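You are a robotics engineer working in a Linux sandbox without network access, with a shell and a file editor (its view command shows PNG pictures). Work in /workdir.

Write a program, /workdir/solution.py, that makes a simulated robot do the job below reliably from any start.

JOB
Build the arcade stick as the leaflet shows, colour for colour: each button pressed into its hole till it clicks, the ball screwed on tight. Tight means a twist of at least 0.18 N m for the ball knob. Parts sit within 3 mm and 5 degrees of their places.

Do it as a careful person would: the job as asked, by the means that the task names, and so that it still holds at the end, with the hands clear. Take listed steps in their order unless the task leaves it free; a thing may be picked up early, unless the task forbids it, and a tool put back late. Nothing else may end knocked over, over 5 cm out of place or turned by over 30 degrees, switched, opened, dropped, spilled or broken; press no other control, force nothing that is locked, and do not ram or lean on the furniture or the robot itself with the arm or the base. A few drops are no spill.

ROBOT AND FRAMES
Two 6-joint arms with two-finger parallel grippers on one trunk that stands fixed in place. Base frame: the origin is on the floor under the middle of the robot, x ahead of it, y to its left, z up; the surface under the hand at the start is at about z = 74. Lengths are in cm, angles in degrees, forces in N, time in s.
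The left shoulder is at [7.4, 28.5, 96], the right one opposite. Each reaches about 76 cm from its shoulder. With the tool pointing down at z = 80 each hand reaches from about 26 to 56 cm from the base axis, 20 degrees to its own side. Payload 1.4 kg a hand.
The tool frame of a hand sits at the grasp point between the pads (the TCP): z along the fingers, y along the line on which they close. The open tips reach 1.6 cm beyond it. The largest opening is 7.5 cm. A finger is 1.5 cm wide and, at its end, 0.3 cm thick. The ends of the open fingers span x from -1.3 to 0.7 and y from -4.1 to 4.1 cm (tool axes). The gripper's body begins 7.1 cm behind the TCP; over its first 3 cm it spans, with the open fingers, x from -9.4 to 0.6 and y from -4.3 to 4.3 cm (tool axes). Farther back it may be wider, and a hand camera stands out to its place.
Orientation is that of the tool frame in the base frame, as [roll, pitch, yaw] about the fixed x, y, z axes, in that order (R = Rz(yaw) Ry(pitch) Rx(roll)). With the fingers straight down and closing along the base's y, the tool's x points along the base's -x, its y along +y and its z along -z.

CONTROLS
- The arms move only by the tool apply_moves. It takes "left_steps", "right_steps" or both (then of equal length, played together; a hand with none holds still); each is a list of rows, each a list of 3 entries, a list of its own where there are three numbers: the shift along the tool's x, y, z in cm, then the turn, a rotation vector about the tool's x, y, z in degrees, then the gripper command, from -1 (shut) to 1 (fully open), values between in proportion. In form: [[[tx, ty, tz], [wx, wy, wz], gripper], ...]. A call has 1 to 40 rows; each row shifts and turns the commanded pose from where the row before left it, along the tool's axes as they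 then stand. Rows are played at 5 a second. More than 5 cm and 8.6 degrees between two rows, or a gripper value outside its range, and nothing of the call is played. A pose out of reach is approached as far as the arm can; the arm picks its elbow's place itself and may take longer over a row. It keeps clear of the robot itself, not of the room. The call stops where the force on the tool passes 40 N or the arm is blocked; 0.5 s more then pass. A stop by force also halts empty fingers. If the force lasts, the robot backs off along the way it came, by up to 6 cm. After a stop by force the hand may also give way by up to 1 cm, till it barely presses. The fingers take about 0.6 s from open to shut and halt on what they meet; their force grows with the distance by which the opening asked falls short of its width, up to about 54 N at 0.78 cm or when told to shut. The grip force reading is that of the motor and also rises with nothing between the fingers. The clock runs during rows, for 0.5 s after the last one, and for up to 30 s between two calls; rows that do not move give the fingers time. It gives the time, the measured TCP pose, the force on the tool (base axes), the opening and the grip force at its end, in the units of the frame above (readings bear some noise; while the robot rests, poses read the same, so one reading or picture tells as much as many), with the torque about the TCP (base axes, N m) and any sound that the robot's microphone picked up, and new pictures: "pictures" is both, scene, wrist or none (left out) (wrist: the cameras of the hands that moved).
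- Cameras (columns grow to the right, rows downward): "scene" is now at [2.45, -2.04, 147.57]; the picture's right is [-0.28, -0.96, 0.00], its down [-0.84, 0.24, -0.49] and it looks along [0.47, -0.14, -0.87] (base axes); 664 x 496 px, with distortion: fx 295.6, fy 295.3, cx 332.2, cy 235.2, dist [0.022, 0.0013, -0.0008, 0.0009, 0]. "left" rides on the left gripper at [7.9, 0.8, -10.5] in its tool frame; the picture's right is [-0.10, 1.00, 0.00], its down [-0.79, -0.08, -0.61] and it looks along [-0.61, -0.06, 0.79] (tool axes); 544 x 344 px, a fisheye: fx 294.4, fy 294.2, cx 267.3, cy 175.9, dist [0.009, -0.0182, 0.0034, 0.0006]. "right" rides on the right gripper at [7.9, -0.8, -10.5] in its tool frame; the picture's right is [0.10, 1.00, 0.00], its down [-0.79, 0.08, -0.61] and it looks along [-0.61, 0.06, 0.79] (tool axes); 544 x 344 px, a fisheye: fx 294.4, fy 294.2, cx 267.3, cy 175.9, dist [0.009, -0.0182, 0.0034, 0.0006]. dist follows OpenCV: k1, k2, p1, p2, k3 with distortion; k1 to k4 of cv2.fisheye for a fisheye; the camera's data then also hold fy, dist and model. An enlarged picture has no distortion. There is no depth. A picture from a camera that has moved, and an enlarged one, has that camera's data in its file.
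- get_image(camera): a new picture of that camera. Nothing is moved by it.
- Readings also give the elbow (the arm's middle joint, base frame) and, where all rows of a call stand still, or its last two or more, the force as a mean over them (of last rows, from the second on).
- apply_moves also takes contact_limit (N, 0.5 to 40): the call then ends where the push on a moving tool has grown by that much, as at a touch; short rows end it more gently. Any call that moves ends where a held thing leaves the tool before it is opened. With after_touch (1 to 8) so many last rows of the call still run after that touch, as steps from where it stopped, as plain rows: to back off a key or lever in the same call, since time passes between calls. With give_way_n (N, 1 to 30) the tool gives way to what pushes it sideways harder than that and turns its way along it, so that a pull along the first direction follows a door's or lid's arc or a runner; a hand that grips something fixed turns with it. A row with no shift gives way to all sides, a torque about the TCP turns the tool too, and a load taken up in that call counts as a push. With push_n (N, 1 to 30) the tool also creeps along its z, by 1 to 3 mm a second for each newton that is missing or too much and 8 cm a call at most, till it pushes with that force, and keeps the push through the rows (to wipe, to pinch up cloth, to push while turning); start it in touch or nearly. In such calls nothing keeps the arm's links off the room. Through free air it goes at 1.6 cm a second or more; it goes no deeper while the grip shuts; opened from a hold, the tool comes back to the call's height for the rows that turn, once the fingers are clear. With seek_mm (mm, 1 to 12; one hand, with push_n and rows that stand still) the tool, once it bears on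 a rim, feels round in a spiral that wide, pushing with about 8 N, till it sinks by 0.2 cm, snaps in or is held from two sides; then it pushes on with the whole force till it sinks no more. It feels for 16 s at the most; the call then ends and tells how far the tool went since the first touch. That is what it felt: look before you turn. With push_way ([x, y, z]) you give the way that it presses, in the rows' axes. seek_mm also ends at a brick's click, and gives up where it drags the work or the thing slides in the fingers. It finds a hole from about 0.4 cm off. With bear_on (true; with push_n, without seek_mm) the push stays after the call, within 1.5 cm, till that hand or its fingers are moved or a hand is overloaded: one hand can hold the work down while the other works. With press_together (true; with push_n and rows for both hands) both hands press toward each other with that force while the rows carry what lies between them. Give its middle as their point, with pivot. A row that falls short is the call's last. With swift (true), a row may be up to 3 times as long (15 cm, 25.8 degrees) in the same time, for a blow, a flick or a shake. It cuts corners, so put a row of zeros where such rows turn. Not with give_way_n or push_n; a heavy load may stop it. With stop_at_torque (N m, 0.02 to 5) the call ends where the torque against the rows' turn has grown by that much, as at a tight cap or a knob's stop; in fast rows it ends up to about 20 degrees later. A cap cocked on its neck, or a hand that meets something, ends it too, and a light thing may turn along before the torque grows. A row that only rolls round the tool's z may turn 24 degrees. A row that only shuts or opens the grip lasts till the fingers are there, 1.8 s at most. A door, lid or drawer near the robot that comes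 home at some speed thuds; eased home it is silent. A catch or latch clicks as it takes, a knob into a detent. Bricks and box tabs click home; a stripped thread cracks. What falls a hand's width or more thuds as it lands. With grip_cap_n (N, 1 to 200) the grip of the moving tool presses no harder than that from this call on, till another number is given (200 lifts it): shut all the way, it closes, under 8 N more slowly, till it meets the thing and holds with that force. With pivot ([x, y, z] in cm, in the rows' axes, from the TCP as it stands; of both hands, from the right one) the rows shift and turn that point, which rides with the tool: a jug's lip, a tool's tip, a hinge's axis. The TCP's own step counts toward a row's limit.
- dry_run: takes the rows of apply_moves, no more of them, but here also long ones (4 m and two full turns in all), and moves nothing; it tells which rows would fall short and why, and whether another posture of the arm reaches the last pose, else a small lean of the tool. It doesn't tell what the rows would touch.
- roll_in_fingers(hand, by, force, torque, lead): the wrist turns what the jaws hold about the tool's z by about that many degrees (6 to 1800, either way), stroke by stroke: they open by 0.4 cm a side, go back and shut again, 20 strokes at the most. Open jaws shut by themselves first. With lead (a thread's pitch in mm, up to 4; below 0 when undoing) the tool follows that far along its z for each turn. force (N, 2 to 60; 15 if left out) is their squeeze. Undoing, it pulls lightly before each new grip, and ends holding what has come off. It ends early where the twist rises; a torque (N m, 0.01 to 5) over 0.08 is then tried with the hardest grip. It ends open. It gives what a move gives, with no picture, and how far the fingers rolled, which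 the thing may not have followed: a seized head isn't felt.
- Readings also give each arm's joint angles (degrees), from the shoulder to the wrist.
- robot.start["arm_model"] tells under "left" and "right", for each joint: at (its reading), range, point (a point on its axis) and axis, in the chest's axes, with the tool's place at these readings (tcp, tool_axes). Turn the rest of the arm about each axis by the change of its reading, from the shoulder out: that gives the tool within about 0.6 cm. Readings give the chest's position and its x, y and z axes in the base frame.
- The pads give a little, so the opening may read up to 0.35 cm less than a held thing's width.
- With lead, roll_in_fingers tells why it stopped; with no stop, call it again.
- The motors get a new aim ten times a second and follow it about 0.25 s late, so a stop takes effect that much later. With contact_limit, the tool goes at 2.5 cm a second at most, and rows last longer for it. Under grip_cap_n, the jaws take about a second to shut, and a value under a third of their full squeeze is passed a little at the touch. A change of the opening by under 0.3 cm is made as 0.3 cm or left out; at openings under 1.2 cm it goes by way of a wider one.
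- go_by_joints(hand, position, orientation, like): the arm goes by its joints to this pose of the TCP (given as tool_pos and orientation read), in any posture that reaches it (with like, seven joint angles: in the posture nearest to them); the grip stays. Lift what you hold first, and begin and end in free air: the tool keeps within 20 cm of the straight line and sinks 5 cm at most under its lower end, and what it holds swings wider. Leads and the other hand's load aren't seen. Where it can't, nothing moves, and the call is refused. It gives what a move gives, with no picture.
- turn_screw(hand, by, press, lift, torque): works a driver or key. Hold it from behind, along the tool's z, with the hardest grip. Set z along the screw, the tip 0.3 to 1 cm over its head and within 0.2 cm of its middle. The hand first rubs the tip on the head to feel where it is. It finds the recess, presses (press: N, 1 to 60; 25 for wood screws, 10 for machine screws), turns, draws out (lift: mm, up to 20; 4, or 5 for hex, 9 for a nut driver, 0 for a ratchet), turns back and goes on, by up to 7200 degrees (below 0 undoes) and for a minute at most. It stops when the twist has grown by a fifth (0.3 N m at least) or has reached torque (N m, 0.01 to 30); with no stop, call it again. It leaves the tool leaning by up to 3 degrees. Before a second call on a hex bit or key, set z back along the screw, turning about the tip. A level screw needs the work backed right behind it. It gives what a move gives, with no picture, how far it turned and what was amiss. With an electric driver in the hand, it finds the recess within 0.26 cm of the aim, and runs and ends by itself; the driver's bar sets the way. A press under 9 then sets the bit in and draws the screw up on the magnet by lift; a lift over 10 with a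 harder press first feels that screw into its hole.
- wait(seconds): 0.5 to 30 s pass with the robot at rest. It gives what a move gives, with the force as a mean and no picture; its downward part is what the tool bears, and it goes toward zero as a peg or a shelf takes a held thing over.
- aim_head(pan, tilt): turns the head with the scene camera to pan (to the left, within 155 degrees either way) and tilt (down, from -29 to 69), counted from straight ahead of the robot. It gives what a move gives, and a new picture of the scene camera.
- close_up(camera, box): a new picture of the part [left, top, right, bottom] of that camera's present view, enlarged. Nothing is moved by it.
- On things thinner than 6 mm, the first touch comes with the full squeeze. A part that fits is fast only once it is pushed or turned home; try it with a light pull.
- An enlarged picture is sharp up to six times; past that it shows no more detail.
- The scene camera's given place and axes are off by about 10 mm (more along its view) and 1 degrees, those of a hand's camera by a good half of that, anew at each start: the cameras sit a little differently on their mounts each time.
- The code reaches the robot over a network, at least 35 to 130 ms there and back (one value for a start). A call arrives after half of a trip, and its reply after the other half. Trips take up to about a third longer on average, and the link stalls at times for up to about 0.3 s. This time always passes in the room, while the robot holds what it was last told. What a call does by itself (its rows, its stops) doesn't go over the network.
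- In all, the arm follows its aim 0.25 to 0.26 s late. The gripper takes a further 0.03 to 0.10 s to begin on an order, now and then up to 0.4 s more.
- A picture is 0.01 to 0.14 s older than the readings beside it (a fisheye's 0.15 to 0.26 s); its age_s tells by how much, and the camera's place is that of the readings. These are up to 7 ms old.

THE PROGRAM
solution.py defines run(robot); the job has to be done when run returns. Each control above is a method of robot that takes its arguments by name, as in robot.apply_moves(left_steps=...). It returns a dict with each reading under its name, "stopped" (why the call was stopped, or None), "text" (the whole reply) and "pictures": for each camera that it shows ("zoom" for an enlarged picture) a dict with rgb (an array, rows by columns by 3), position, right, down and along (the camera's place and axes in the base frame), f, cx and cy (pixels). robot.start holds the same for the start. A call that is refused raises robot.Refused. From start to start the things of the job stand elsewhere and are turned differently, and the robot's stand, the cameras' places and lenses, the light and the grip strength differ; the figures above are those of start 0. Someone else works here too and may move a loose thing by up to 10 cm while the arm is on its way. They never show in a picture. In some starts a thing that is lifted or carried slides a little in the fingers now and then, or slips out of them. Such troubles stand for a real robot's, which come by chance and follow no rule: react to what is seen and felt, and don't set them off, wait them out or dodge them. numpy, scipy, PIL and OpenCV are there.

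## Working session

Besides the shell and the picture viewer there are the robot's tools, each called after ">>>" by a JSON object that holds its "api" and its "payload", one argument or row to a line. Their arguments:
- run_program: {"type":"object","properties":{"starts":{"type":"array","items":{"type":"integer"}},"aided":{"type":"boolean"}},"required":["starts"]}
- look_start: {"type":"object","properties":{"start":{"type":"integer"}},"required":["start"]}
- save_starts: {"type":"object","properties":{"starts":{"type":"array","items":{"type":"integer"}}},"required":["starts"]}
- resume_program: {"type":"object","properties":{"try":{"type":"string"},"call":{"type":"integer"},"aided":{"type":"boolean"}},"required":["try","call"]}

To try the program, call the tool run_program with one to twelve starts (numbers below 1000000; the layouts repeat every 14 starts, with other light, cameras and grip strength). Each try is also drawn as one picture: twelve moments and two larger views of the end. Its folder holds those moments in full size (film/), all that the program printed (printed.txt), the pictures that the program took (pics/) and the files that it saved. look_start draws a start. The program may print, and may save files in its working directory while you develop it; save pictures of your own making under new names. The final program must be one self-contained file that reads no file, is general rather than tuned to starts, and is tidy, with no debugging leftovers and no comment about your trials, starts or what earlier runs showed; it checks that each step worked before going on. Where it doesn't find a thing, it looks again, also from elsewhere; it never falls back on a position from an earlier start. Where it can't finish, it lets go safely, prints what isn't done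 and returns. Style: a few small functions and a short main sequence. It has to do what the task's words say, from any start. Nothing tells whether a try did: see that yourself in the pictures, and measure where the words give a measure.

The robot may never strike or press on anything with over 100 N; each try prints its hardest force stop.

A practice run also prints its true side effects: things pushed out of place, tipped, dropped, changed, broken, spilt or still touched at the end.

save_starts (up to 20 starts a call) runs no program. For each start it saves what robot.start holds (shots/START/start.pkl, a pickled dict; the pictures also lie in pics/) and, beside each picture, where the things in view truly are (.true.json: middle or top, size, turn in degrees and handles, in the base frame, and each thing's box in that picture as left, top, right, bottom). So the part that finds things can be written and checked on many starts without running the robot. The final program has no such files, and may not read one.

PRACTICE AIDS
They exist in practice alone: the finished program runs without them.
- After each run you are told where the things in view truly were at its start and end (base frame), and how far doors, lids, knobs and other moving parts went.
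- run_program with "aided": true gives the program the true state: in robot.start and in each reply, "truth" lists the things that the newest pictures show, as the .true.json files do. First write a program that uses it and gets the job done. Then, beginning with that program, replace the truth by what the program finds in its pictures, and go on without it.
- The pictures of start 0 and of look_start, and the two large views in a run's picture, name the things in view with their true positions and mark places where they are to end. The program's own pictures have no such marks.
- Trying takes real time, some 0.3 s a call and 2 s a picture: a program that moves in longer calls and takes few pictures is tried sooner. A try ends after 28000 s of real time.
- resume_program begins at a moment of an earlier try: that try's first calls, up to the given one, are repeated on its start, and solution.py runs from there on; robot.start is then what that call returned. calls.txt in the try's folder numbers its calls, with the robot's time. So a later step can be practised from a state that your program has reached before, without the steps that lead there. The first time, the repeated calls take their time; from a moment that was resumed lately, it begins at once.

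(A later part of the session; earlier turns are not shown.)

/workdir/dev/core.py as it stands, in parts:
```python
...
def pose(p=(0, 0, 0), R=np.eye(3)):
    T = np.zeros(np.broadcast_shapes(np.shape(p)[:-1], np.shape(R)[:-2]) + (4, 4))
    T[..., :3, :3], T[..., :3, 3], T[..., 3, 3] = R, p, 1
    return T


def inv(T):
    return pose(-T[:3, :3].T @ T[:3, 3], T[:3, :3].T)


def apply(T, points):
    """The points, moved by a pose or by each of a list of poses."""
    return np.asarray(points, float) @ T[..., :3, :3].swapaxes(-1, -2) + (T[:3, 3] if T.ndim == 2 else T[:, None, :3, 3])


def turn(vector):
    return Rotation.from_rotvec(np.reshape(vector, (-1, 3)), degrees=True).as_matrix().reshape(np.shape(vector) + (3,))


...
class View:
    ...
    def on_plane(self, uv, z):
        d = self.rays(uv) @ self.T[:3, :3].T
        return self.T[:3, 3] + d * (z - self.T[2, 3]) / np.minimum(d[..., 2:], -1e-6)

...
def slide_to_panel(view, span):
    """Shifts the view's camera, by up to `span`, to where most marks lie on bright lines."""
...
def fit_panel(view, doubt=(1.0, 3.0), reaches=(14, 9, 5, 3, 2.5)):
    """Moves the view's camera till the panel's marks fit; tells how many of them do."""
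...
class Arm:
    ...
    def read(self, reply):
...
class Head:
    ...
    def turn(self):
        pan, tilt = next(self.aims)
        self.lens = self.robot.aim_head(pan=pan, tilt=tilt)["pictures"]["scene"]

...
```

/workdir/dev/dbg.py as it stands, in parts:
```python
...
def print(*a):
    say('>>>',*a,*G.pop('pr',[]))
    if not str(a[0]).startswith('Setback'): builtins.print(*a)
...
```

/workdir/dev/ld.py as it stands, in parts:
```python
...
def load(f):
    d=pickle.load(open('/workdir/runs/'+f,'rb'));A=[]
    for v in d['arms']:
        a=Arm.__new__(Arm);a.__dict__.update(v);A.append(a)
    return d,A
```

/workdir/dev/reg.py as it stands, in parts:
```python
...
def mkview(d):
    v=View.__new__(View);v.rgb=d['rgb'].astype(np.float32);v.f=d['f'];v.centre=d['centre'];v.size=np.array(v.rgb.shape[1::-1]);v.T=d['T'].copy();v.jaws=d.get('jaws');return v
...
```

```bash
cd /workdir/runs; ls -d 028*; for d in 028_start30 028_start33 028_start39; do echo "=== $d"; grep -E 'stroke|GRIP|heard|!!|done|>>>' $d/dbg.txt | cut -c1-170 | tail -75; done
```

```text
028_start28
028_start30
028_start32
028_start33
028_start36
028_start37
028_start39
028_start41
=== 028_start30
  stroke left 19 48
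    stroke 0.08 0.13 tool [-0.21  8.06  5.26] dq [ 0.42  1.88 -1.3   0.69  0.25  0.88] F [-0.7, -0.3, 1.5] w 3.28 22.2
    stroke 0.05 0.11 tool [-0.26  7.85  5.08] dq [ 0.34  2.06 -2.02  1.47 -0.61  0.91] F [-12.3, 1.3, 0.9] w 3.28 22.5
    stroke 0.07 0.11 tool [-0.32  7.79  5.1 ] dq [ 0.3   1.71 -0.79  0.46  0.03  0.75] F [-16.2, 3.4, 2.9] w 3.28 21.7
    stroke 0.00 0.07 tool [-0.28  7.8   5.19] dq [ 0.31  1.33  0.01 -0.33 -0.39  0.33] F [-10.3, 2.6, 0.2] w 3.28 22.2
    stroke 0.06 0.12 tool [-0.21  7.94  4.95] dq [ 0.22  1.26 -0.28  0.07 -0.28  0.3 ] F [-14.7, 2.9, 1.7] w 3.28 21.5
    stroke 0.07 0.08 tool [-0.29  7.93  5.17] dq [ 0.17  1.66 -0.87  0.53 -0.23  0.9 ] F [-15.0, 3.0, 2.2] w 3.28 21.9
    stroke 0.07 0.11 tool [-0.34  7.91  4.7 ] dq [ 0.32  1.42 -0.79  0.42 -0.63  0.26] F [-16.5, 3.7, 1.1] w 3.3 21.7
    stroke 0.09 0.13 tool [-0.3   8.25  4.62] dq [ 0.12  1.12 -0.69 -0.05 -0.87  0.21] F [-5.5, 1.5, 1.9] w 3.3 22.0
    stroke 0.03 0.08 tool [-0.38  7.88  5.17] dq [ 0.31  1.32 -0.88  0.26 -0.54  0.7 ] F [-4.5, 0.8, -0.1] w 3.28 22.1
    stroke 0.10 0.12 tool [-0.18  7.91  5.19] dq [ 0.35  1.24 -0.34  0.38 -0.5   0.17] F [-16.5, 2.1, 0.2] w 3.28 25.2
    stroke 0.04 0.08 tool [-0.23  7.92  5.29] dq [ 0.41  1.62 -1.29  0.47 -0.9   0.56] F [-12.8, 2.5, 0.5] w 3.28 21.3
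    stroke 0.09 0.15 tool [-0.31  7.83  5.11] dq [ 0.24  2.26 -1.9   1.33 -0.41  0.59] F [-12.9, 2.8, 2.2] w 3.28 22.2
    stroke 0.08 0.11 tool [-0.31  7.99  4.94] dq [ 0.33  1.33 -0.44 -0.23 -0.79 -0.01] F [-14.3, 2.6, -0.5] w 3.3 24.2
    stroke 0.04 0.07 tool [-0.27  7.94  5.22] dq [ 0.32  1.86 -1.69  0.76 -0.78  0.42] F [-8.9, 2.4, 1.0] w 3.3 21.9
    stroke 0.03 0.08 tool [-0.36  7.98  4.45] dq [ 0.42  1.04 -0.73  0.16 -1.   -0.14] F [-15.0, 3.2, 0.8] w 3.3 22.2
    stroke 0.06 0.15 tool [-0.26  8.14  4.86] dq [ 0.15  0.82 -0.13 -0.44 -0.84  0.09] F [-14.3, 3.5, 0.0] w 3.3 22.2
    stroke 0.06 0.1 tool [-0.36  8.04  5.05] dq [ 0.28  1.84 -1.56  0.31 -0.81  0.06] F [-14.4, 3.1, 0.4] w 3.3 21.3
    stroke 0.02 0.08 tool [-0.25  7.93  5.22] dq [ 0.39  1.45 -1.    0.4  -0.75  0.29] F [-13.7, 2.7, 0.6] w 3.28 24.5
    stroke 0.04 0.11 tool [-0.3   7.97  4.5 ] dq [ 0.35  1.4  -1.57  0.86 -1.   -0.01] F [-15.3, 3.4, 0.6] w 3.3 21.6
    stroke 0.07 0.09 tool [-0.31  8.06  4.79] dq [ 0.29  1.01 -0.44 -0.12 -1.   -0.3 ] F [-11.4, 2.2, -0.7] w 3.3 22.1
    stroke 0.08 0.1 tool [-0.25  8.03  5.25] dq [ 0.31  1.42 -0.31 -0.56 -0.47  0.33] F [3.7, -0.2, 2.1] w 3.28 22.3
    stroke -0.02 0.03 tool [-0.29  7.86  5.16] dq [ 0.28  1.84 -1.21  0.34 -0.35  0.64] F [-8.9, 2.3, 1.2] w 3.28 22.4
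    stroke 0.07 0.08 tool [-0.32  7.97  5.05] dq [ 0.28  1.84 -1.58  0.87 -0.65  0.69] F [-12.9, 2.2, 0.5] w 3.3 22.2
    stroke 0.16 0.2 tool [-0.31  7.84  5.09] dq [ 0.36  1.84 -0.96  0.5  -0.69  0.97] F [-13.4, 1.8, 2.0] w 3.3 21.5
    stroke 0.04 0.11 tool [-0.09  7.61  4.9 ] dq [ 0.56  1.58 -1.71  2.2  -0.91  1.28] F [-13.3, 1.8, 1.0] w 3.3 22.0
    stroke 0.09 0.16 tool [0.13 7.23 4.75] dq [ 0.87  1.13 -1.04  2.9  -0.54  0.88] F [-6.8, -1.0, -0.3] w 3.22 24.2
    stroke 0.25 0.26 tool [0.14 7.23 5.09] dq [ 0.85  1.14 -0.69  2.41 -0.51  1.  ] F [-8.5, 0.0, -0.8] w 3.25 24.1
   !! 386 apply_moves ["left hand out of reach, approached as far as the arm can: row 1 (row 1: the arm can't take that pose from this posture; short by 0.0 cm and 3.0 de
>>> Setback: the left arm was stopped (out of reach).
  stroke left 19 52
   !! 403 apply_moves ["left hand out of reach, approached as far as the arm can: row 1 (row 1: the arm can't take that pose from this posture; short by 0.0 cm and 3.0 de
>>> Setback: the left arm was stopped (out of reach).
  stroke left 19 52
    stroke 0.26 0.36 tool [-0.01  7.14  3.96] dq [ 0.99  1.07 -0.54  2.04 -1.    1.34] F [-11.0, -0.8, 0.8] w 3.25 20.9
   !! 425 apply_moves ["left hand out of reach, approached as far as the arm can: row 1 (row 1: the arm can't take that pose from this posture; short by 0.0 cm and 4.0 de
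>>> Setback: the left arm was stopped (out of reach).
  stroke left 19 52
    stroke 0.23 0.29 tool [0.08 7.1  4.6 ] dq [ 1.    1.34 -0.84  2.73 -0.18  1.64] F [-4.2, -1.7, 1.5] w 3.2 22.1
    stroke 0.32 0.41 tool [0.06 7.03 4.43] dq [ 1.    1.32 -1.48  2.93 -1.19  2.11] F [-7.3, 0.1, 0.7] w 3.25 22.2
done
  stroke left 19 52
GRIP 25 [('arcade stick case', -90.0, [63.7, -0.7, 79.2]), ('ball knob', -130.0, [63.7, 7.1, 84.1])]
    stroke 0.35 0.43 tool [-0.18  7.61  4.11] dq [ 0.75  1.38 -1.58  2.55 -0.82  2.21] F [-7.3, -0.2, 0.3] w 3.3 24.3
   heard 
GRIP 32 [('arcade stick case', -90.0, [63.7, -0.7, 79.2]), ('ball knob', -131.0, [63.7, 7.1, 84.1])]
   !! 467 apply_moves ['stopped in row 19 (left hand): the held thing left the tool; the commanded pose is now the measured one']
   heard 
GRIP 32 [('arcade stick case', -90.0, [63.7, -0.6, 79.2]), ('ball knob', -132.0, [63.7, 7.2, 84.1])]
   !! 475 apply_moves ['stopped in row 18 (left hand): the held thing left the tool; the commanded pose is now the measured one']
   heard 
GRIP 40 [('arcade stick case', -90.0, [63.7, -0.6, 79.2]), ('ball knob', -133.0, [63.7, 7.2, 84.1])]
    stroke 0.34 0.45 tool [0.12 7.2  4.45] dq [ 0.8   0.87 -0.89  2.45 -1.66  2.38] F [-9.7, -0.3, -0.7] w 3.22 33.1
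   heard 
GRIP 40 [('arcade stick case', -90.0, [63.7, -0.6, 79.2]), ('ball knob', -136.0, [63.7, 7.2, 84.1])]
   !! 490 apply_moves ['stopped in row 16 (left hand): the held thing left the tool; the commanded pose is now the measured one']
   heard 
GRIP 48 [('arcade stick case', -90.0, [63.7, -0.6, 79.2]), ('ball knob', -137.0, [63.7, 7.2, 84.1])]
    stroke 0.25 0.34 tool [-0.43  7.86  4.53] dq [ 0.18  1.36 -0.75 -0.73 -0.56  2.43] F [-9.4, 1.5, 2.7] w 3.28 51.0
   heard 
GRIP 48 [('arcade stick case', -90.0, [63.7, -0.6, 79.2]), ('ball knob', -142.0, [63.7, 7.2, 84.1])]
   !! 505 apply_moves ['stopped in row 17 (left hand): the held thing left the tool; the commanded pose is now the measured one']
   heard 
GRIP 60 [('arcade stick case', -90.0, [63.7, -0.6, 79.2]), ('ball knob', -143.0, [63.7, 7.2, 84.1])]
   !! 513 apply_moves ['stopped in row 17 (left hand): the held thing left the tool; the commanded pose is now the measured one']
   heard 
GRIP 60 [('arcade stick case', -90.0, [63.7, -0.6, 79.2]), ('ball knob', -147.0, [63.6, 7.2, 84.1])]
   !! 521 apply_moves ['stopped in row 19 (left hand): the held thing left the tool; the commanded pose is now the measured one']
   heard 
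=== 028_start33
  stroke left 19 36
    stroke 0.06 0.12 tool [-0.29  8.06  4.98] dq [ 0.4   0.95 -1.13  0.22 -1.    0.55] F [-15.3, 5.3, 0.2] w 3.33 21.9
    stroke 0.06 0.12 tool [-0.22  7.99  4.96] dq [ 0.41  1.36 -0.41  0.   -0.87  0.53] F [-12.0, 3.8, -1.1] w 3.33 20.8
    stroke -0.03 0.06 tool [-0.33  7.86  4.97] dq [ 0.46  1.24 -0.63  0.32 -0.79  0.93] F [-0.6, 1.1, 0.4] w 3.29 24.2
    stroke 0.06 0.1 tool [-0.19  7.83  5.26] dq [ 0.42  1.44  0.13 -0.24 -0.63  0.34] F [-10.7, 3.7, 1.1] w 3.25 23.7
    stroke 0.05 0.12 tool [-0.15  7.86  5.22] dq [ 0.28  1.47 -0.1   0.03 -0.36  0.59] F [-13.9, 4.5, 0.6] w 3.25 24.5
    stroke -0.01 0.07 tool [-0.18  7.94  5.11] dq [ 0.34  1.7  -1.46  0.85 -0.98  0.81] F [-10.0, 2.1, 0.0] w 3.25 21.7
    stroke 0.06 0.1 tool [-0.24  7.93  5.18] dq [ 0.32  1.49 -0.27  0.09 -0.81  0.69] F [-12.8, 4.4, 0.9] w 3.25 22.3
    stroke 0.05 0.11 tool [-0.21  7.78  5.29] dq [ 0.44  1.68 -0.47  0.28 -0.65  0.43] F [4.3, -1.8, 3.1] w 3.25 24.3
    stroke 0.03 0.09 tool [-0.2   7.84  5.33] dq [ 0.32  1.57 -0.27  0.2  -0.46  0.89] F [-5.6, 1.3, 1.4] w 3.25 22.1
    stroke 0.07 0.12 tool [-0.21  8.03  4.92] dq [ 0.3   1.21 -0.4  -0.07 -0.94  0.02] F [-11.0, 2.7, 0.1] w 3.29 22.7
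    stroke 0.09 0.14 tool [-0.2   7.9   5.26] dq [ 0.29  2.01 -1.08  0.78 -0.61  0.74] F [-6.0, 1.7, 2.0] w 3.25 20.9
    stroke -0.01 0.07 tool [-0.23  7.9   5.28] dq [ 0.39  1.31 -0.26 -0.38 -1.    0.36] F [5.1, -0.9, 2.0] w 3.29 22.5
    stroke 0.10 0.12 tool [-0.21  7.79  5.17] dq [ 0.34  1.41 -0.12  0.17 -0.52  0.94] F [-10.0, 2.6, 0.5] w 3.29 22.1
    stroke 0.02 0.13 tool [-0.29  7.99  4.34] dq [ 0.38  1.22 -1.94  1.73 -1.09  0.95] F [-8.9, 2.8, 0.9] w 3.29 22.5
    stroke 0.01 0.09 tool [-0.18  7.91  5.33] dq [ 0.27  1.73 -0.77  0.41 -0.7   0.25] F [-10.0, 3.8, 1.2] w 3.29 21.1
    stroke 0.10 0.15 tool [-0.15  8.01  4.91] dq [ 0.3   1.23 -0.49  0.31 -1.    0.32] F [1.2, -0.5, 1.1] w 3.29 25.6
    stroke 0.07 0.1 tool [-0.17  7.9   5.2 ] dq [ 0.18  1.49 -0.88  0.33 -0.3   1.11] F [-10.0, 3.8, 1.2] w 3.29 22.4
    stroke 0.05 0.11 tool [-0.27  7.85  5.05] dq [ 0.29  1.05 -0.7   0.52 -0.34  0.98] F [-14.4, 5.2, -0.4] w 3.29 22.4
    stroke 0.12 0.14 tool [-0.13  7.97  5.24] dq [ 0.3   1.13  0.16 -0.68 -0.72  0.2 ] F [-15.4, 3.7, 0.3] w 3.29 25.3
    stroke -0.07 0.03 tool [-0.25  7.76  5.07] dq [ 0.32  1.4  -0.4   0.37 -0.29  1.19] F [0.7, -0.9, 2.0] w 3.29 22.6
    stroke 0.09 0.14 tool [-0.19  8.1   4.61] dq [ 0.24  0.96 -0.95  0.93 -0.92  0.33] F [-11.9, 4.2, 0.1] w 3.29 22.2
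    stroke -0.02 0.07 tool [-0.2   7.89  5.25] dq [ 0.42  1.83 -1.17  0.49 -0.95  0.9 ] F [-9.2, 3.2, 1.8] w 3.29 20.8
    stroke 0.07 0.13 tool [-0.16  7.82  5.28] dq [ 0.31  1.97 -1.02  0.94 -0.31  0.63] F [-14.2, 3.0, 1.7] w 3.29 21.3
    stroke 0.17 0.12 tool [-0.24  7.86  5.13] dq [ 0.3   1.39 -0.32  0.19 -0.48  0.81] F [-11.4, 3.7, 1.5] w 3.29 24.6
    stroke 0.39 0.48 tool [-0.27  8.2   4.58] dq [ 0.17  1.07 -1.01  0.65 -1.22  1.73] F [-13.7, 2.1, -0.4] w 3.36 25.2
    stroke 0.18 0.34 tool [-0.15  7.79  5.09] dq [ 0.36  1.59 -1.02  0.92 -1.    2.37] F [-6.6, 1.3, 1.1] w 3.36 23.6
    stroke 0.40 0.43 tool [-0.02  7.82  5.3 ] dq [ 0.3   1.34 -0.14  0.42 -1.    2.47] F [7.4, -2.5, 3.1] w 3.33 25.8
    stroke 0.36 0.43 tool [-0.08  7.89  4.98] dq [ 0.4   0.71 -0.07  0.45 -1.    2.09] F [-12.3, 2.0, 0.3] w 3.36 22.0
done
  stroke left 19 36
GRIP 25 [('arcade stick case', -90.0, [58.0, -2.0, 79.2]), ('ball knob', 107.0, [58.0, 5.8, 84.1])]
    stroke 0.34 0.41 tool [-0.12  7.76  4.56] dq [ 0.5   0.78 -0.4   0.58 -1.14  2.21] F [-13.4, 3.2, 0.7] w 3.33 22.8
   heard 
GRIP 32 [('arcade stick case', -90.0, [58.0, -2.0, 79.2]), ('ball knob', 106.0, [58.0, 5.8, 84.1])]
    stroke 0.46 0.56 tool [0.05 7.56 3.94] dq [ 0.55  0.78 -0.98  2.25 -1.31  2.74] F [0.1, -1.6, -0.4] w 3.25 28.4
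   heard 
GRIP 32 [('arcade stick case', -90.0, [58.0, -2.0, 79.2]), ('ball knob', 105.0, [58.0, 5.8, 84.1])]
    stroke 0.37 0.44 tool [0.23 7.15 3.9 ] dq [ 0.88  1.   -1.3   3.68 -1.    2.48] F [-7.9, 0.2, -0.3] w 3.22 28.4
   heard 
GRIP 40 [('arcade stick case', -90.0, [58.0, -2.0, 79.2]), ('ball knob', 104.0, [58.0, 5.8, 84.1])]
    stroke 0.45 0.56 tool [-0.03  7.74  4.67] dq [ 0.39  1.42 -0.2   0.68 -1.    3.02] F [-4.9, 0.6, 3.1] w 3.33 40.4
   heard 
GRIP 40 [('arcade stick case', -90.0, [58.0, -2.0, 79.2]), ('ball knob', 83.0, [58.0, 5.8, 84.1])]
   !! 426 apply_moves ['stopped in row 18 (left hand): the held thing left the tool; the commanded pose is now the measured one']
   heard 
GRIP 48 [('arcade stick case', -90.0, [58.0, -2.0, 79.2]), ('ball knob', 82.0, [58.0, 5.8, 84.1])]
    stroke 0.76 0.88 tool [-0.04  7.88  4.73] dq [ 0.2   1.2  -0.41  0.23 -1.95  4.24] F [1.8, -2.6, 0.2] w 3.29 50.6
   heard 
GRIP 48 [('arcade stick case', -90.0, [58.0, -2.0, 79.2]), ('ball knob', 79.0, [58.0, 5.8, 84.1])]
   !! 442 apply_moves ["left hand out of reach, approached as far as the arm can: row 1 (row 1: the arm can't take that pose from this posture; short by 0.0 cm and 3.0 de
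   heard 
GRIP 60 [('arcade stick case', -90.0, [58.0, -2.0, 79.2]), ('ball knob', 75.0, [58.0, 5.8, 84.1])]
   !! 453 apply_moves ['stopped in row 18 (left hand): the held thing left the tool; the commanded pose is now the measured one']
   heard 
GRIP 60 [('arcade stick case', -90.0, [58.0, -2.0, 79.2]), ('ball knob', 74.0, [58.0, 5.8, 84.1])]
    stroke 0.72 0.84 tool [-0.08  7.91  4.66] dq [-0.04  1.01  0.14 -0.4  -2.16  3.97] F [2.7, -1.8, 1.9] w 3.25 48.8
   heard 
=== 028_start39
  stroke left 19 36
    stroke 0.14 0.13 tool [-0.16  7.93  5.23] dq [ 0.26  1.37 -0.52  0.28 -0.5   1.01] F [-4.7, 1.7, 0.9] w 3.34 22.0
    stroke 0.20 0.18 tool [-0.32  7.98  4.74] dq [ 0.21  1.21 -1.14  0.58 -0.66  0.97] F [-12.3, 4.0, -0.7] w 3.36 22.2
    stroke 0.10 0.13 tool [-0.2   7.96  4.59] dq [ 0.18  0.64  0.36 -0.49 -0.8   0.14] F [-13.1, 4.5, -0.6] w 3.38 22.4
    stroke 0.07 0.1 tool [-0.24  7.94  4.58] dq [ 0.34  0.87 -0.21 -0.04 -1.    0.57] F [-13.8, 4.2, -0.1] w 3.38 21.4
    stroke 0.00 0.09 tool [-0.3   7.84  5.2 ] dq [ 0.31  1.55 -0.64  0.12 -1.02  0.89] F [-0.9, -0.1, 1.9] w 3.36 21.1
    stroke 0.03 0.07 tool [-0.23  7.92  5.18] dq [ 0.26  1.51 -0.89  0.21 -1.    0.48] F [-6.9, 2.6, 1.2] w 3.36 20.5
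    stroke 0.12 0.06 tool [-0.28  7.99  5.09] dq [ 0.21  1.79 -0.99  0.28 -0.98  0.29] F [-4.6, 2.5, 0.8] w 3.34 20.8
    stroke 0.12 0.13 tool [-0.16  7.94  5.01] dq [ 0.19  1.18  0.08 -0.16 -0.65  0.59] F [-14.5, 4.6, 1.5] w 3.34 21.9
    stroke 0.10 0.09 tool [-0.25  7.91  5.  ] dq [ 0.24  1.68 -0.97  0.45 -0.82  0.64] F [-9.5, 2.7, 1.5] w 3.33 21.5
    stroke 0.14 0.14 tool [-0.24  7.95  5.07] dq [ 0.18  1.63 -0.6   0.09 -0.61  0.42] F [-10.6, 4.2, 1.0] w 3.31 21.7
    stroke 0.06 0.07 tool [-0.26  7.96  5.01] dq [ 0.22  1.5  -1.42  0.93 -0.61  0.71] F [-11.0, 2.7, 0.2] w 3.3 22.0
    stroke 0.08 0.11 tool [-0.28  7.92  4.99] dq [ 0.2   0.93  0.58 -0.82 -0.67  0.59] F [-10.9, 3.1, 1.3] w 3.3 21.4
    stroke 0.12 0.13 tool [-0.27  7.94  5.02] dq [ 0.29  1.63 -1.17  0.36 -1.05  0.72] F [-12.7, 4.4, 0.3] w 3.3 20.6
    stroke 0.00 0.09 tool [-0.24  7.99  4.73] dq [ 0.28  1.05 -0.39  0.1  -1.    0.44] F [4.5, -1.1, 1.1] w 3.28 21.2
    stroke 0.10 0.08 tool [-0.24  7.97  4.74] dq [ 0.27  1.17 -0.72  0.27 -1.    0.46] F [-3.8, 0.9, 0.4] w 3.28 21.1
    stroke 0.02 0.07 tool [-0.24  7.91  4.83] dq [ 0.33  0.74  0.26 -0.49 -1.    0.31] F [-1.5, 1.1, 1.2] w 3.3 21.5
    stroke -0.02 -0.01 tool [-0.25  7.86  4.93] dq [ 0.41  1.76 -1.27  0.76 -0.93  0.51] F [-2.3, 1.0, 1.9] w 3.3 21.9
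    stroke 0.06 0.07 tool [-0.22  7.99  5.31] dq [ 0.17  1.83 -0.39 -0.17 -0.61  0.5 ] F [-9.4, 3.3, 2.0] w 3.28 21.6
    stroke 0.05 0.08 tool [-0.26  8.01  4.66] dq [ 0.3   1.11 -0.48  0.   -1.07  0.24] F [-10.2, 3.6, 0.2] w 3.3 21.3
    stroke 0.09 0.09 tool [-0.21  7.95  5.08] dq [ 0.22  1.5  -1.23  0.71 -0.55  0.68] F [-10.4, 3.0, -1.2] w 3.3 21.8
    stroke 0.10 0.09 tool [-0.24  8.09  4.62] dq [ 0.27  1.02 -0.86  0.27 -1.19  0.21] F [-10.2, 3.4, -0.2] w 3.3 21.0
    stroke 0.13 0.15 tool [-0.14  8.09  4.99] dq [ 0.11  1.25 -0.19 -0.3  -1.    0.6 ] F [-9.2, 2.5, 1.4] w 3.3 22.3
    stroke 0.09 0.09 tool [-0.29  7.95  4.85] dq [ 0.25  1.23 -0.42 -0.07 -1.02  0.58] F [-9.9, 4.1, -0.7] w 3.31 22.3
    stroke 0.03 0.07 tool [-0.26  7.94  4.64] dq [ 0.3   0.99 -0.48  0.17 -1.34  0.11] F [-1.9, 1.0, 0.7] w 3.3 20.4
    stroke 0.37 0.45 tool [-0.2   7.84  4.94] dq [ 0.19  1.05  0.25 -0.22 -1.07  2.49] F [-4.3, 1.5, 1.0] w 3.31 22.1
   !! 372 apply_moves ['stopped in row 18 (left hand): the held thing left the tool; the commanded pose is now the measured one']
>>> Setback: the left arm was stopped (stopped in row 18 (left hand): the held thing left the tool; the commanded pose is now the measured one).
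  stroke left 19 36
    stroke 0.36 0.38 tool [0.25 7.13 4.49] dq [ 0.62  1.49 -0.68  2.11 -0.41  2.34] F [-9.0, 1.1, 0.3] w 3.2 22.4
    stroke 0.43 0.45 tool [0.16 7.34 4.51] dq [ 0.55  1.68 -1.45  2.38 -1.    2.44] F [-9.1, 1.5, 0.1] w 3.3 21.3
done
  stroke left 19 36
GRIP 25 [('arcade stick case', -90.0, [58.1, -2.0, 79.2]), ('ball knob', 27.0, [58.1, 5.8, 84.1])]
    stroke 0.49 0.47 tool [0.19 7.33 4.12] dq [ 0.61  1.13 -0.77  2.27 -0.77  2.67] F [4.8, -2.5, -0.2] w 3.28 21.2
   heard 
GRIP 32 [('arcade stick case', -90.0, [58.1, -2.0, 79.2]), ('ball knob', 26.0, [58.1, 5.8, 84.1])]
    stroke 0.28 0.33 tool [0.38 6.85 4.67] dq [ 0.76  1.68 -1.4   3.51  0.09  1.35] F [-6.2, -0.7, 0.0] w 2.91 33.0
   heard 
GRIP 32 [('arcade stick case', -90.0, [58.1, -2.0, 79.2]), ('ball knob', 18.0, [58.1, 5.8, 84.1])]
    stroke 0.67 0.78 tool [-0.07  7.87  4.37] dq [ 0.24  1.43 -0.51  0.47 -1.21  3.74] F [5.7, -3.4, 2.4] w 3.33 32.1
   heard 
GRIP 40 [('arcade stick case', -90.0, [58.1, -2.0, 79.2]), ('ball knob', 16.0, [58.1, 5.8, 84.1])]
    stroke 0.28 0.36 tool [0.39 6.67 4.78] dq [ 0.95  1.62 -1.52  3.81 -0.01  1.  ] F [-10.8, 0.2, 0.2] w 2.7 29.6
   heard 
GRIP 40 [('arcade stick case', -90.0, [58.0, -2.0, 79.2]), ('ball knob', 15.0, [58.1, 5.8, 84.1])]
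    stroke 0.61 0.64 tool [-0.14  7.8   4.37] dq [ 0.32  1.98 -1.72  1.75 -1.54  3.81] F [-10.3, 2.0, 0.4] w 3.3 32.1
   heard 
GRIP 48 [('arcade stick case', -90.0, [58.1, -2.0, 79.2]), ('ball knob', 14.0, [58.1, 5.8, 84.1])]
    stroke 0.58 0.63 tool [0.13 7.41 4.8 ] dq [ 0.49  1.69 -1.13  2.1  -1.13  3.59] F [-5.3, 0.2, 0.4] w 3.26 41.9
   heard 
GRIP 48 [('arcade stick case', -90.0, [58.0, -2.0, 79.2]), ('ball knob', -1.0, [58.1, 5.8, 84.1])]
   !! 455 apply_moves ['stopped in row 18 (left hand): the held thing left the tool; the commanded pose is now the measured one']
   heard 
GRIP 60 [('arcade stick case', -90.0, [58.0, -2.0, 79.2]), ('ball knob', -2.0, [58.1, 5.8, 84.1])]
   !! 463 apply_moves ['stopped in row 17 (left hand): the held thing left the tool; the commanded pose is now the measured one']
   heard 
GRIP 60 [('arcade stick case', -90.0, [58.0, -2.0, 79.2]), ('ball knob', -3.0, [58.1, 5.8, 84.1])]
   !! 471 apply_moves ['stopped in row 17 (left hand): the held thing left the tool; the commanded pose is now the measured one']
   heard 
```

```bash
cd /workdir/runs; grep -n -B8 -A22 'k92 find_panel' 025_start4/dbg.txt | cut -c1-260; cat ../dev/fp.py; cat ../dev/reg.py; for r in 025 026 027 028; do cat ${r}_*/dbg.txt | grep 'find_panel marks' | awk '{print $4}' ; done | sort -n | awk '{a[NR]=$1} END{print NR; for(i=1;i<=40;i++) printf "%s ", a[i]; print ""; print a[int(NR*0.25)],a[int(NR*0.5)],a[int(NR*0.75)]}'
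```

```text
205-    k0 find_case marks 487 cam z 69.0 [-0.  0.  0.  0. -0.  0.]
206-    k88 seated yellow button none 0.42 0.00 [-1.93 -9.56 -0.43] d [-0.03 -0.01  0.07] tilt 1.2 (array([-1.1, -5.9, -0.7]), 0, 176.0)
207-    survey r(-3,-1) r(-0,1) y(-13,25) y(1,-2) g(-4,2) w(-2,-6) w(1,-10) b(-19,25) b(-2,-24)
208-    k89 inspect yellow button OK 0.77 0.97 [-12.85  24.91  -3.15] d [ 0.6  -0.16  0.45] tilt 0.2 (array([-12.6,  25. ,  -3.7]), 0, -13.0)
209-  plan right lean 40 from [-12.58  25.02  -5.1 ] to None
210-    k90 find_part yellow button OK 0.83 1.00 [-12.77  25.38  -3.19] d [-0.18  0.36  0.41] tilt 0.8 (array([-12.6,  25. ,  -3.7]), 0, -13.0)
211-    k91 find_part yellow button OK 0.77 0.96 [-12.6   25.11  -3.66] d [-0.01  0.09 -0.06] tilt 0.2 (array([-12.6,  25. ,  -3.7]), 0, -13.0)
212-    picked tool [-12.93  24.77  -2.1 ] dq [ 0.29  2.04 -2.59  1.14 -0.39  0.37] F [-0.1, 0.3, 0.2] w 3.2 22.5
213:    k92 find_panel marks 128 cam z 7.2 
214-      offset [ 0.78  0.13 -0.33] [-0.83 -1.8  -1.29]
215-    k93 find_hold yellow button OK 0.78 0.97 [-4.03 -9.53  3.47] d [-0.33 -0.07 -0.19] tilt 1.9 (array([-4.7, -9.7,  3.8]), 1, -43.0)
216-    k94 find_panel marks 269 cam z 7.3 
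217-      offset [-0.12  0.05  0.11] [-0.02  0.1  -0.09]
218-    feel True foot [-0.55 -0.09  0.17] | 1.9(8.1,1) 1.6(6.5,1) 1.5(3.2,0) 1.2(2.5,1) 0.8(0.6,1) 1.1(4.9,2) 0.8(4.0,2) 0.8(4.0,1) 0.8(3.8,2) 0.8(3.8,3) 0.8(3.8,3) 0.8(3.7,4) 0.8(3.8,4) 0.8(4.2,6) 0.8(4.1,6) 0.8(4.1,5) 0.8w(3.8,5) 0.8(3.8,6) 0.8(3.7,6) 0.7w(
219-    k0 find_case marks 461 cam z 69.0 [-0.01 -0.01  0.01 -0.02 -0.   -0.01]
220-    k95 seated yellow button none 0.38 0.98 [-1.9  -9.56  0.87] d [ 0.   -0.01  1.37] tilt 1.5 (array([-2.1, -9.6,  0.7]), 15, -40.0)
221-    survey r(-3,-1) r(-0,1) y(-3,-9) y(1,-2) g(-4,2) w(-2,-6) w(1,-10) b(-19,25) b(-2,-24)
222-    k96 inspect yellow button none 0.49 0.80 [-3.05 -9.48  1.81] d [ 0.33 -0.41  0.31] tilt 0.3 (array([-2.1, -9.6,  0.7]), 15, -40.0)
223-    survey r(-4,1) r(-2,5) y(-5,-6) y(-1,1) g(-6,6) g(-1,-1) g(13,-53) w(-5,8) w(-4,-2) w(-1,-6) w(13,19) b(-19,27) b(-4,-21) o(-5,12) o(4,12)
224-    k97 inspect yellow button none 0.37 0.75 [-4.37 -6.07  1.54] d [ 0.14 -0.1   0.04] tilt 83.4 (array([-1.1, -5.9, -0.7]), 0, 176.0)
225-    survey r(-4,-5) r(-2,-2) y(-5,-11) y(-1,-6) g(-5,-1) g(-1,-8) w(-4,-52) w(-5,-18) w(-4,-9) w(-3,-3) w(-3,2) w(-3,9) w(-4,-8) w(-2,-12) b(-20,22) o(-9,21)
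226-    k98 inspect yellow button none 0.39 0.75 [ -4.48 -11.6    1.84] d [ 0.22 -0.18  0.34] tilt 83.7 (array([-2.1, -9.6,  0.7]), 15, -40.0)
227->>> no loose yellow button is in sight; trying again
228-    k0 find_case marks 458 cam z 69.7 [ 0.11 -0.22  0.08 -0.36 -0.06  0.01]
229-    k99 seated yellow button none 0.47 0.97 [-1.92 -9.57  0.22] d [-0.02 -0.02  0.72] tilt 3.1 (array([-2.1, -9.6,  0.7]), 15, -40.0)
230-    survey r(-3,-1) r(-0,1) y(-3,-9) y(1,-2) g(-4,2) g(1,-6) w(-2,-6) w(1,-10) w(6,41) b(-19,25) b(-2,-24)
231-    k100 inspect yellow button none 0.48 0.88 [-2.95 -9.43  2.23] d [ 0.39 -0.25  0.73] tilt 84.1 (array([-2.1, -9.6,  0.7]), 15, -40.0)
232-    survey r(-4,1) r(-1,4) y(-4,-6) y(-1,1) g(-5,5) g(-1,-2) g(12,-53) w(-5,8) w(-3,-3) w(-1,-6) w(13,19) b(-19,27) b(-3,-21) o(-5,11) o(4,12)
233-    k101 inspect yellow button none 0.36 0.74 [-4.13 -6.51  1.51] d [ 0.1  -0.1   0.01] tilt 83.4 (array([-2.1, -9.6,  0.7]), 15, -40.0)
234-    survey r(-4,-5) r(-2,-3) y(-5,-12) y(-1,-6) g(-5,-1) g(-0,-9) w(-5,-52) w(-5,-18) w(-4,-9) w(-3,-3) w(-3,9) w(-4,-8) w(-1,-12) w(6,-5) b(-19,22) o(-8,20)
235-    k102 inspect yellow button none 0.38 0.74 [ -4.34 -11.78   1.89] d [ 0.2  -0.21  0.39] tilt 83.7 (array([-2.1, -9.6,  0.7]), 15, -40.0)
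from core import *
import glob,pickle,sys
from mont import mont
np.set_printoptions(precision=2,suppress=True,linewidth=200)
def mk(f):
    d=pickle.load(open(glob.glob('/workdir/runs/'+f+'*')[0],'rb'));v=View.__new__(View);v.rgb=d['rgb'].astype(np.float32);v.f=d['f'];v.centre=d['centre'];v.size=np.array(v.rgb.shape[1::-1]);v.T=d['T'];v.jaws=d.get('jaws');return v
def draw(v):
    im=cv2.resize(v.rgb.astype(np.uint8)[:,:,::-1],None,fx=2,fy=2,interpolation=cv2.INTER_CUBIC)
    for u in v.pixel(MARKS[0]): cv2.circle(im,tuple(np.int32(u*2+.5)),1,(255,0,255),-1)
    p,f,a=find_marks(v,mark_maps(v),v.T,2.5)
    for u in f: cv2.circle(im,tuple(np.int32(u*2+.5)),2,(0,255,0),-1)
    return np.ascontiguousarray(im[::-1,::-1])
if __name__=='__main__':
  ims=[]
  for f,p,d,r in (('025_start0/k115',STICK+3.5*UP,(.19,-.04,0),(-.68,.16,-5.02)),('025_start4/k092',HOLES[7],(.78,.13,-.33),(-.83,-1.8,-1.29))):
    v=mk(f);ims.append(draw(v)[500:1000]);O=pose(p+d)@pose(R=turn(r))@pose(-p);v.T=B=inv(O)@v.T
    ims.append(draw(v)[500:1000])
    print('direct',fit_panel(v,(.4,1),(8,5,3,2.5)),to_vector(v.T@inv(B)));v.T=B
    slide_to_panel(v,1.2);print('slide',to_vector(v.T@inv(B)))
  mont(ims,'/tmp/a.png',2,.7)
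import sys,glob,re,pickle,numpy as np
from core import *
np.set_printoptions(precision=2,suppress=True,linewidth=200)
def mkview(d):
    v=View.__new__(View);v.rgb=d['rgb'].astype(np.float32);v.f=d['f'];v.centre=d['centre'];v.size=np.array(v.rgb.shape[1::-1]);v.T=d['T'].copy();v.jaws=d.get('jaws');return v
def records(pats):
    for pat in pats:
      for run in sorted(glob.glob('/workdir/runs/'+pat)):
        try: L=open(run+'/dbg.txt').read().split('\n')
        except Exception: continue
        for l in L:
            m=re.match(r'\s+k(\d+) (\w+) (\w+) (\w+) (OK|none) ([\d.]+) ([\d.]+) \[(.*?)\] d .*? tilt ([\d.]+) \(array\(\[(.*?)\]\), (\S+),',l)
            if not m: continue
            f=glob.glob(f'{run}/k{int(m[1]):03d}_*.pkl')
            if not f: continue
            yield dict(f=f[0],who=m[2],colour=m[3],shape=m[4],ok=m[5]=='OK',share=float(m[6]),cs=float(m[7]),m=np.array(m[8].split(),float),true=np.array(m[10].split(','),float),ttilt=m[11])
if __name__=='__main__':
    out=[]
    for r in records(['02[2-7]_*']):
        d=pickle.load(open(r['f'],'rb'));v=mkview(d);sh=globals()[r['shape'].upper()];T=d['P']
        pts,uv,ac=trace(v,sh,T);per=v.f/np.linalg.norm(T[:3,3]-v.T[:3,3])
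        found,good=find_edges(blur(v.rgb,.8),uv,ac,max(round(per*.04),2));good&=v.inside(uv)
        e=abs(((found-uv)*ac).sum(1));r['per']=per
        r['sh']=[((e<max(.8,per*k))&good).mean() for k in (0,.02,.03)]
        p=apply(T,sh.face(apply(inv(T),v.T[:3,3])));uv=v.pixel(p[v.shows(p)])
        r['rgb']=sample(v.rgb,uv) if len(uv) else np.zeros((1,3),np.float32)
        out.append(r)
    pickle.dump(out,open('/tmp/reg.pkl','wb'));print(len(out))
301
20 36 82 90 99 100 107 109 110 116 128 141 141 144 144 147 149 154 159 168 170 171 172 180 181 186 194 195 204 210 211 216 223 224 224 230 234 238 247 257 
336 371 407
```

```bash
cd /workdir/dev; export OMP_NUM_THREADS=1; python3 fp.py; cd ../runs; grep -h -A1 'find_panel marks' 02[5-8]_*/dbg.txt | grep offset | python3 -c "
import sys,re,numpy as np
A=np.array([[float(x) for x in re.findall(r'-?\d+\.?\d*',l)] for l in sys.stdin])
print(np.percentile(abs(A),[50,90,99,100],axis=0).round(2))"
```

```text
direct 268 [ 0.15 -0.05  0.03 -0.15  0.07 -0.08]
slide [ 0.12 -0.    0.12  0.    0.    0.  ]
direct 287 [-0.05  0.04  0.12  0.01  0.02 -0.11]
slide [-0.12  0.    0.12  0.    0.    0.  ]
[[0.04 0.04 0.04 0.08 0.12 0.05]
 [0.12 0.11 0.09 0.16 0.22 0.17]
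 [0.29 0.26 0.22 0.57 0.34 5.1 ]
 [2.12 2.42 0.33 0.83 1.8  6.13]]
```

View /tmp/a.png

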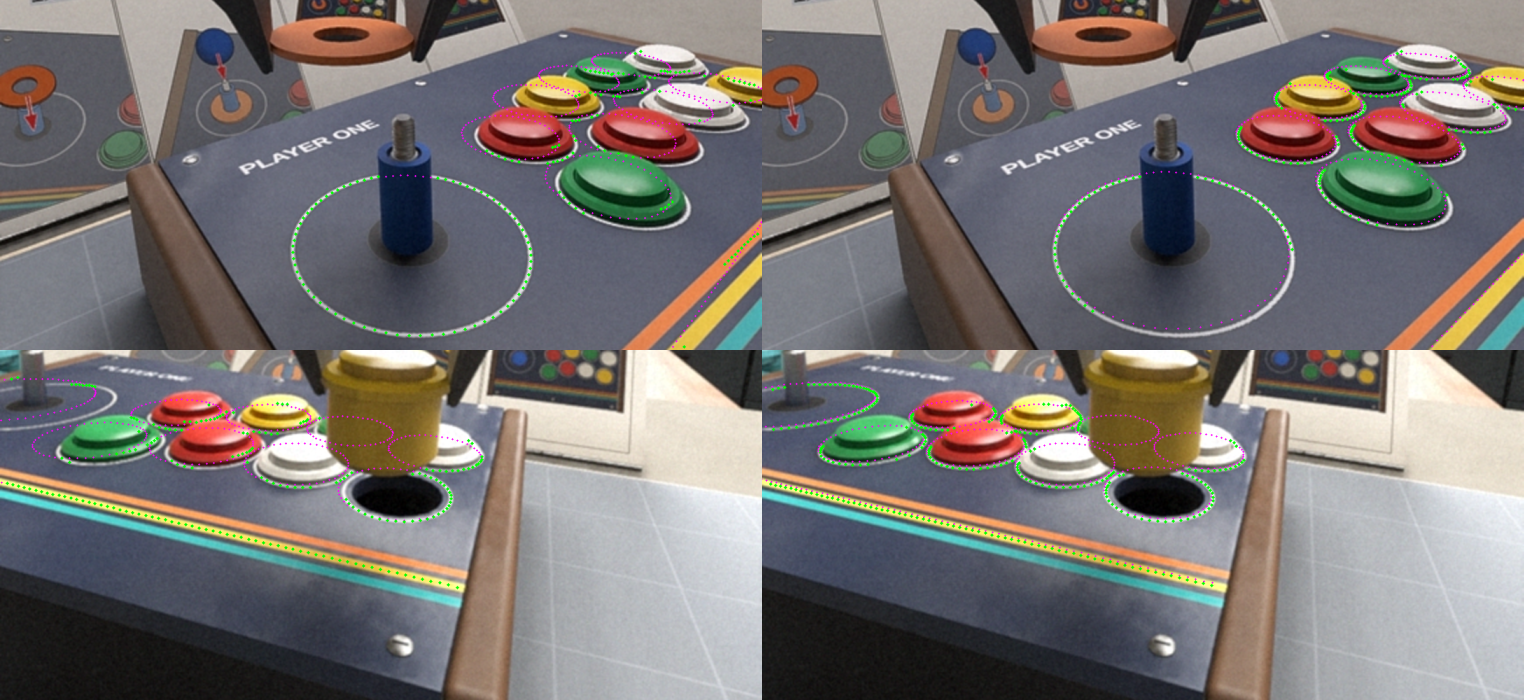

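```bash
cd /workdir/dev; export OMP_NUM_THREADS=1; cat > fp2.py <<'E'
from reg import *
import multiprocessing as mp
def recs(pats):
  for pat in pats:
    for run in sorted(glob.glob('/workdir/runs/'+pat)):
        L=open(run+'/dbg.txt').read().split('\n')
        for i,l in enumerate(L):
            m=re.match(r'\s+k(\d+) find_panel marks (\d+)',l)
            if m: yield glob.glob(f'{run}/k{int(m[1]):03d}_*.pkl')[0],int(m[2]),L[i+1]
def one(r):
    f,n,l=r;v=mkview(pickle.load(open(f,'rb')));T0=v.T.copy();out=[]
    rng=np.random.default_rng(abs(hash(f))%1000)
    p=v.on_plane(v.size/2,0);p[:2]=np.clip(p[:2],-8,8)
    for s in (0,.4,.8):
        v.T=pose(p+rng.uniform(-s,s,3)*[1,1,.4])@pose(R=turn(rng.normal(0,s*.6,3)))@pose(-p)@T0
        slide_to_panel(v,1.2);k=fit_panel(v,(.4,1),(8,5,3,2.5))
        out.append((k,np.linalg.norm(apply(v.T@inv(T0),p)-p)))
    return f,n,out
if __name__=='__main__':
    R=[r for r in recs(sys.argv[1].split(',')) if r[1]<int(sys.argv[2])]
    with mp.Pool(2) as p: R=p.map(one,R,2)
    print(len(R))
    for f,n,o in R:
        if max(e for k,e in o)>.12 or min(k for k,e in o)<120: print(f[14:],n,[(k,round(e,2)) for k,e in o])
E
time python3 fp2.py '02[5-8]_*' 330
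```

```text
68
025_start0/k115_find_panel.pkl 99 [(91, np.float64(0.05)), (90, np.float64(0.05)), (91, np.float64(0.04))]
025_start0/k117_find_panel.pkl 100 [(104, np.float64(0.05)), (90, np.float64(0.09)), (272, np.float64(0.94))]
025_start0/k118_find_panel.pkl 107 [(110, np.float64(0.02)), (111, np.float64(0.02)), (296, np.float64(0.83))]
025_start0/k124_find_panel.pkl 82 [(82, np.float64(0.0)), (82, np.float64(0.0)), (82, np.float64(0.0))]
025_start0/k126_find_panel.pkl 90 [(90, np.float64(0.0)), (90, np.float64(0.0)), (91, np.float64(0.0))]
025_start4/k006_find_panel.pkl 36 [(37, np.float64(0.19)), (37, np.float64(0.23)), (43, np.float64(0.03))]
025_start4/k056_find_panel.pkl 20 [(77, np.float64(2.49)), (101, np.float64(2.55)), (321, np.float64(2.48))]
025_start4/k092_find_panel.pkl 128 [(287, np.float64(0.96)), (287, np.float64(0.96)), (287, np.float64(0.96))]
027_start17/k069_find_panel.pkl 109 [(109, np.float64(0.0)), (109, np.float64(0.0)), (109, np.float64(0.0))]
027_start20/k087_find_panel.pkl 320 [(320, np.float64(0.72)), (0, np.float64(1.82)), (0, np.float64(2.18))]
027_start20/k103_find_panel.pkl 116 [(116, np.float64(0.0)), (116, np.float64(0.0)), (116, np.float64(0.0))]
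027_start22/k040_find_panel.pkl 306 [(306, np.float64(0.01)), (77, np.float64(1987.5)), (0, np.float64(2.27))]
027_start22/k065_find_panel.pkl 273 [(273, np.float64(0.24)), (0, np.float64(1.95)), (0, np.float64(2.9))]
027_start22/k067_find_panel.pkl 290 [(290, np.float64(0.42)), (0, np.float64(1.96)), (0, np.float64(1.75))]
027_start22/k069_find_panel.pkl 316 [(316, np.float64(0.74)), (0, np.float64(2.29)), (0, np.float64(1.28))]
027_start23/k011_find_panel.pkl 211 [(211, np.float64(2.33)), (0, np.float64(2.31)), (0, np.float64(2.03))]
027_start23/k014_find_panel.pkl 230 [(230, np.float64(0.76)), (0, np.float64(2.1)), (0, np.float64(2.46))]
027_start23/k017_find_panel.pkl 224 [(224, np.float64(1.73)), (0, np.float64(2.07)), (0, np.float64(1.92))]
027_start23/k025_find_panel.pkl 216 [(216, np.float64(2.61)), (0, np.float64(2.02)), (0, np.float64(2.3))]
028_start41/k032_find_panel.pkl 110 [(110, np.float64(0.0)), (110, np.float64(0.0)), (110, np.float64(0.0))]
real	0m36.379s
user	1m3.648s
sys	0m6.963s
```

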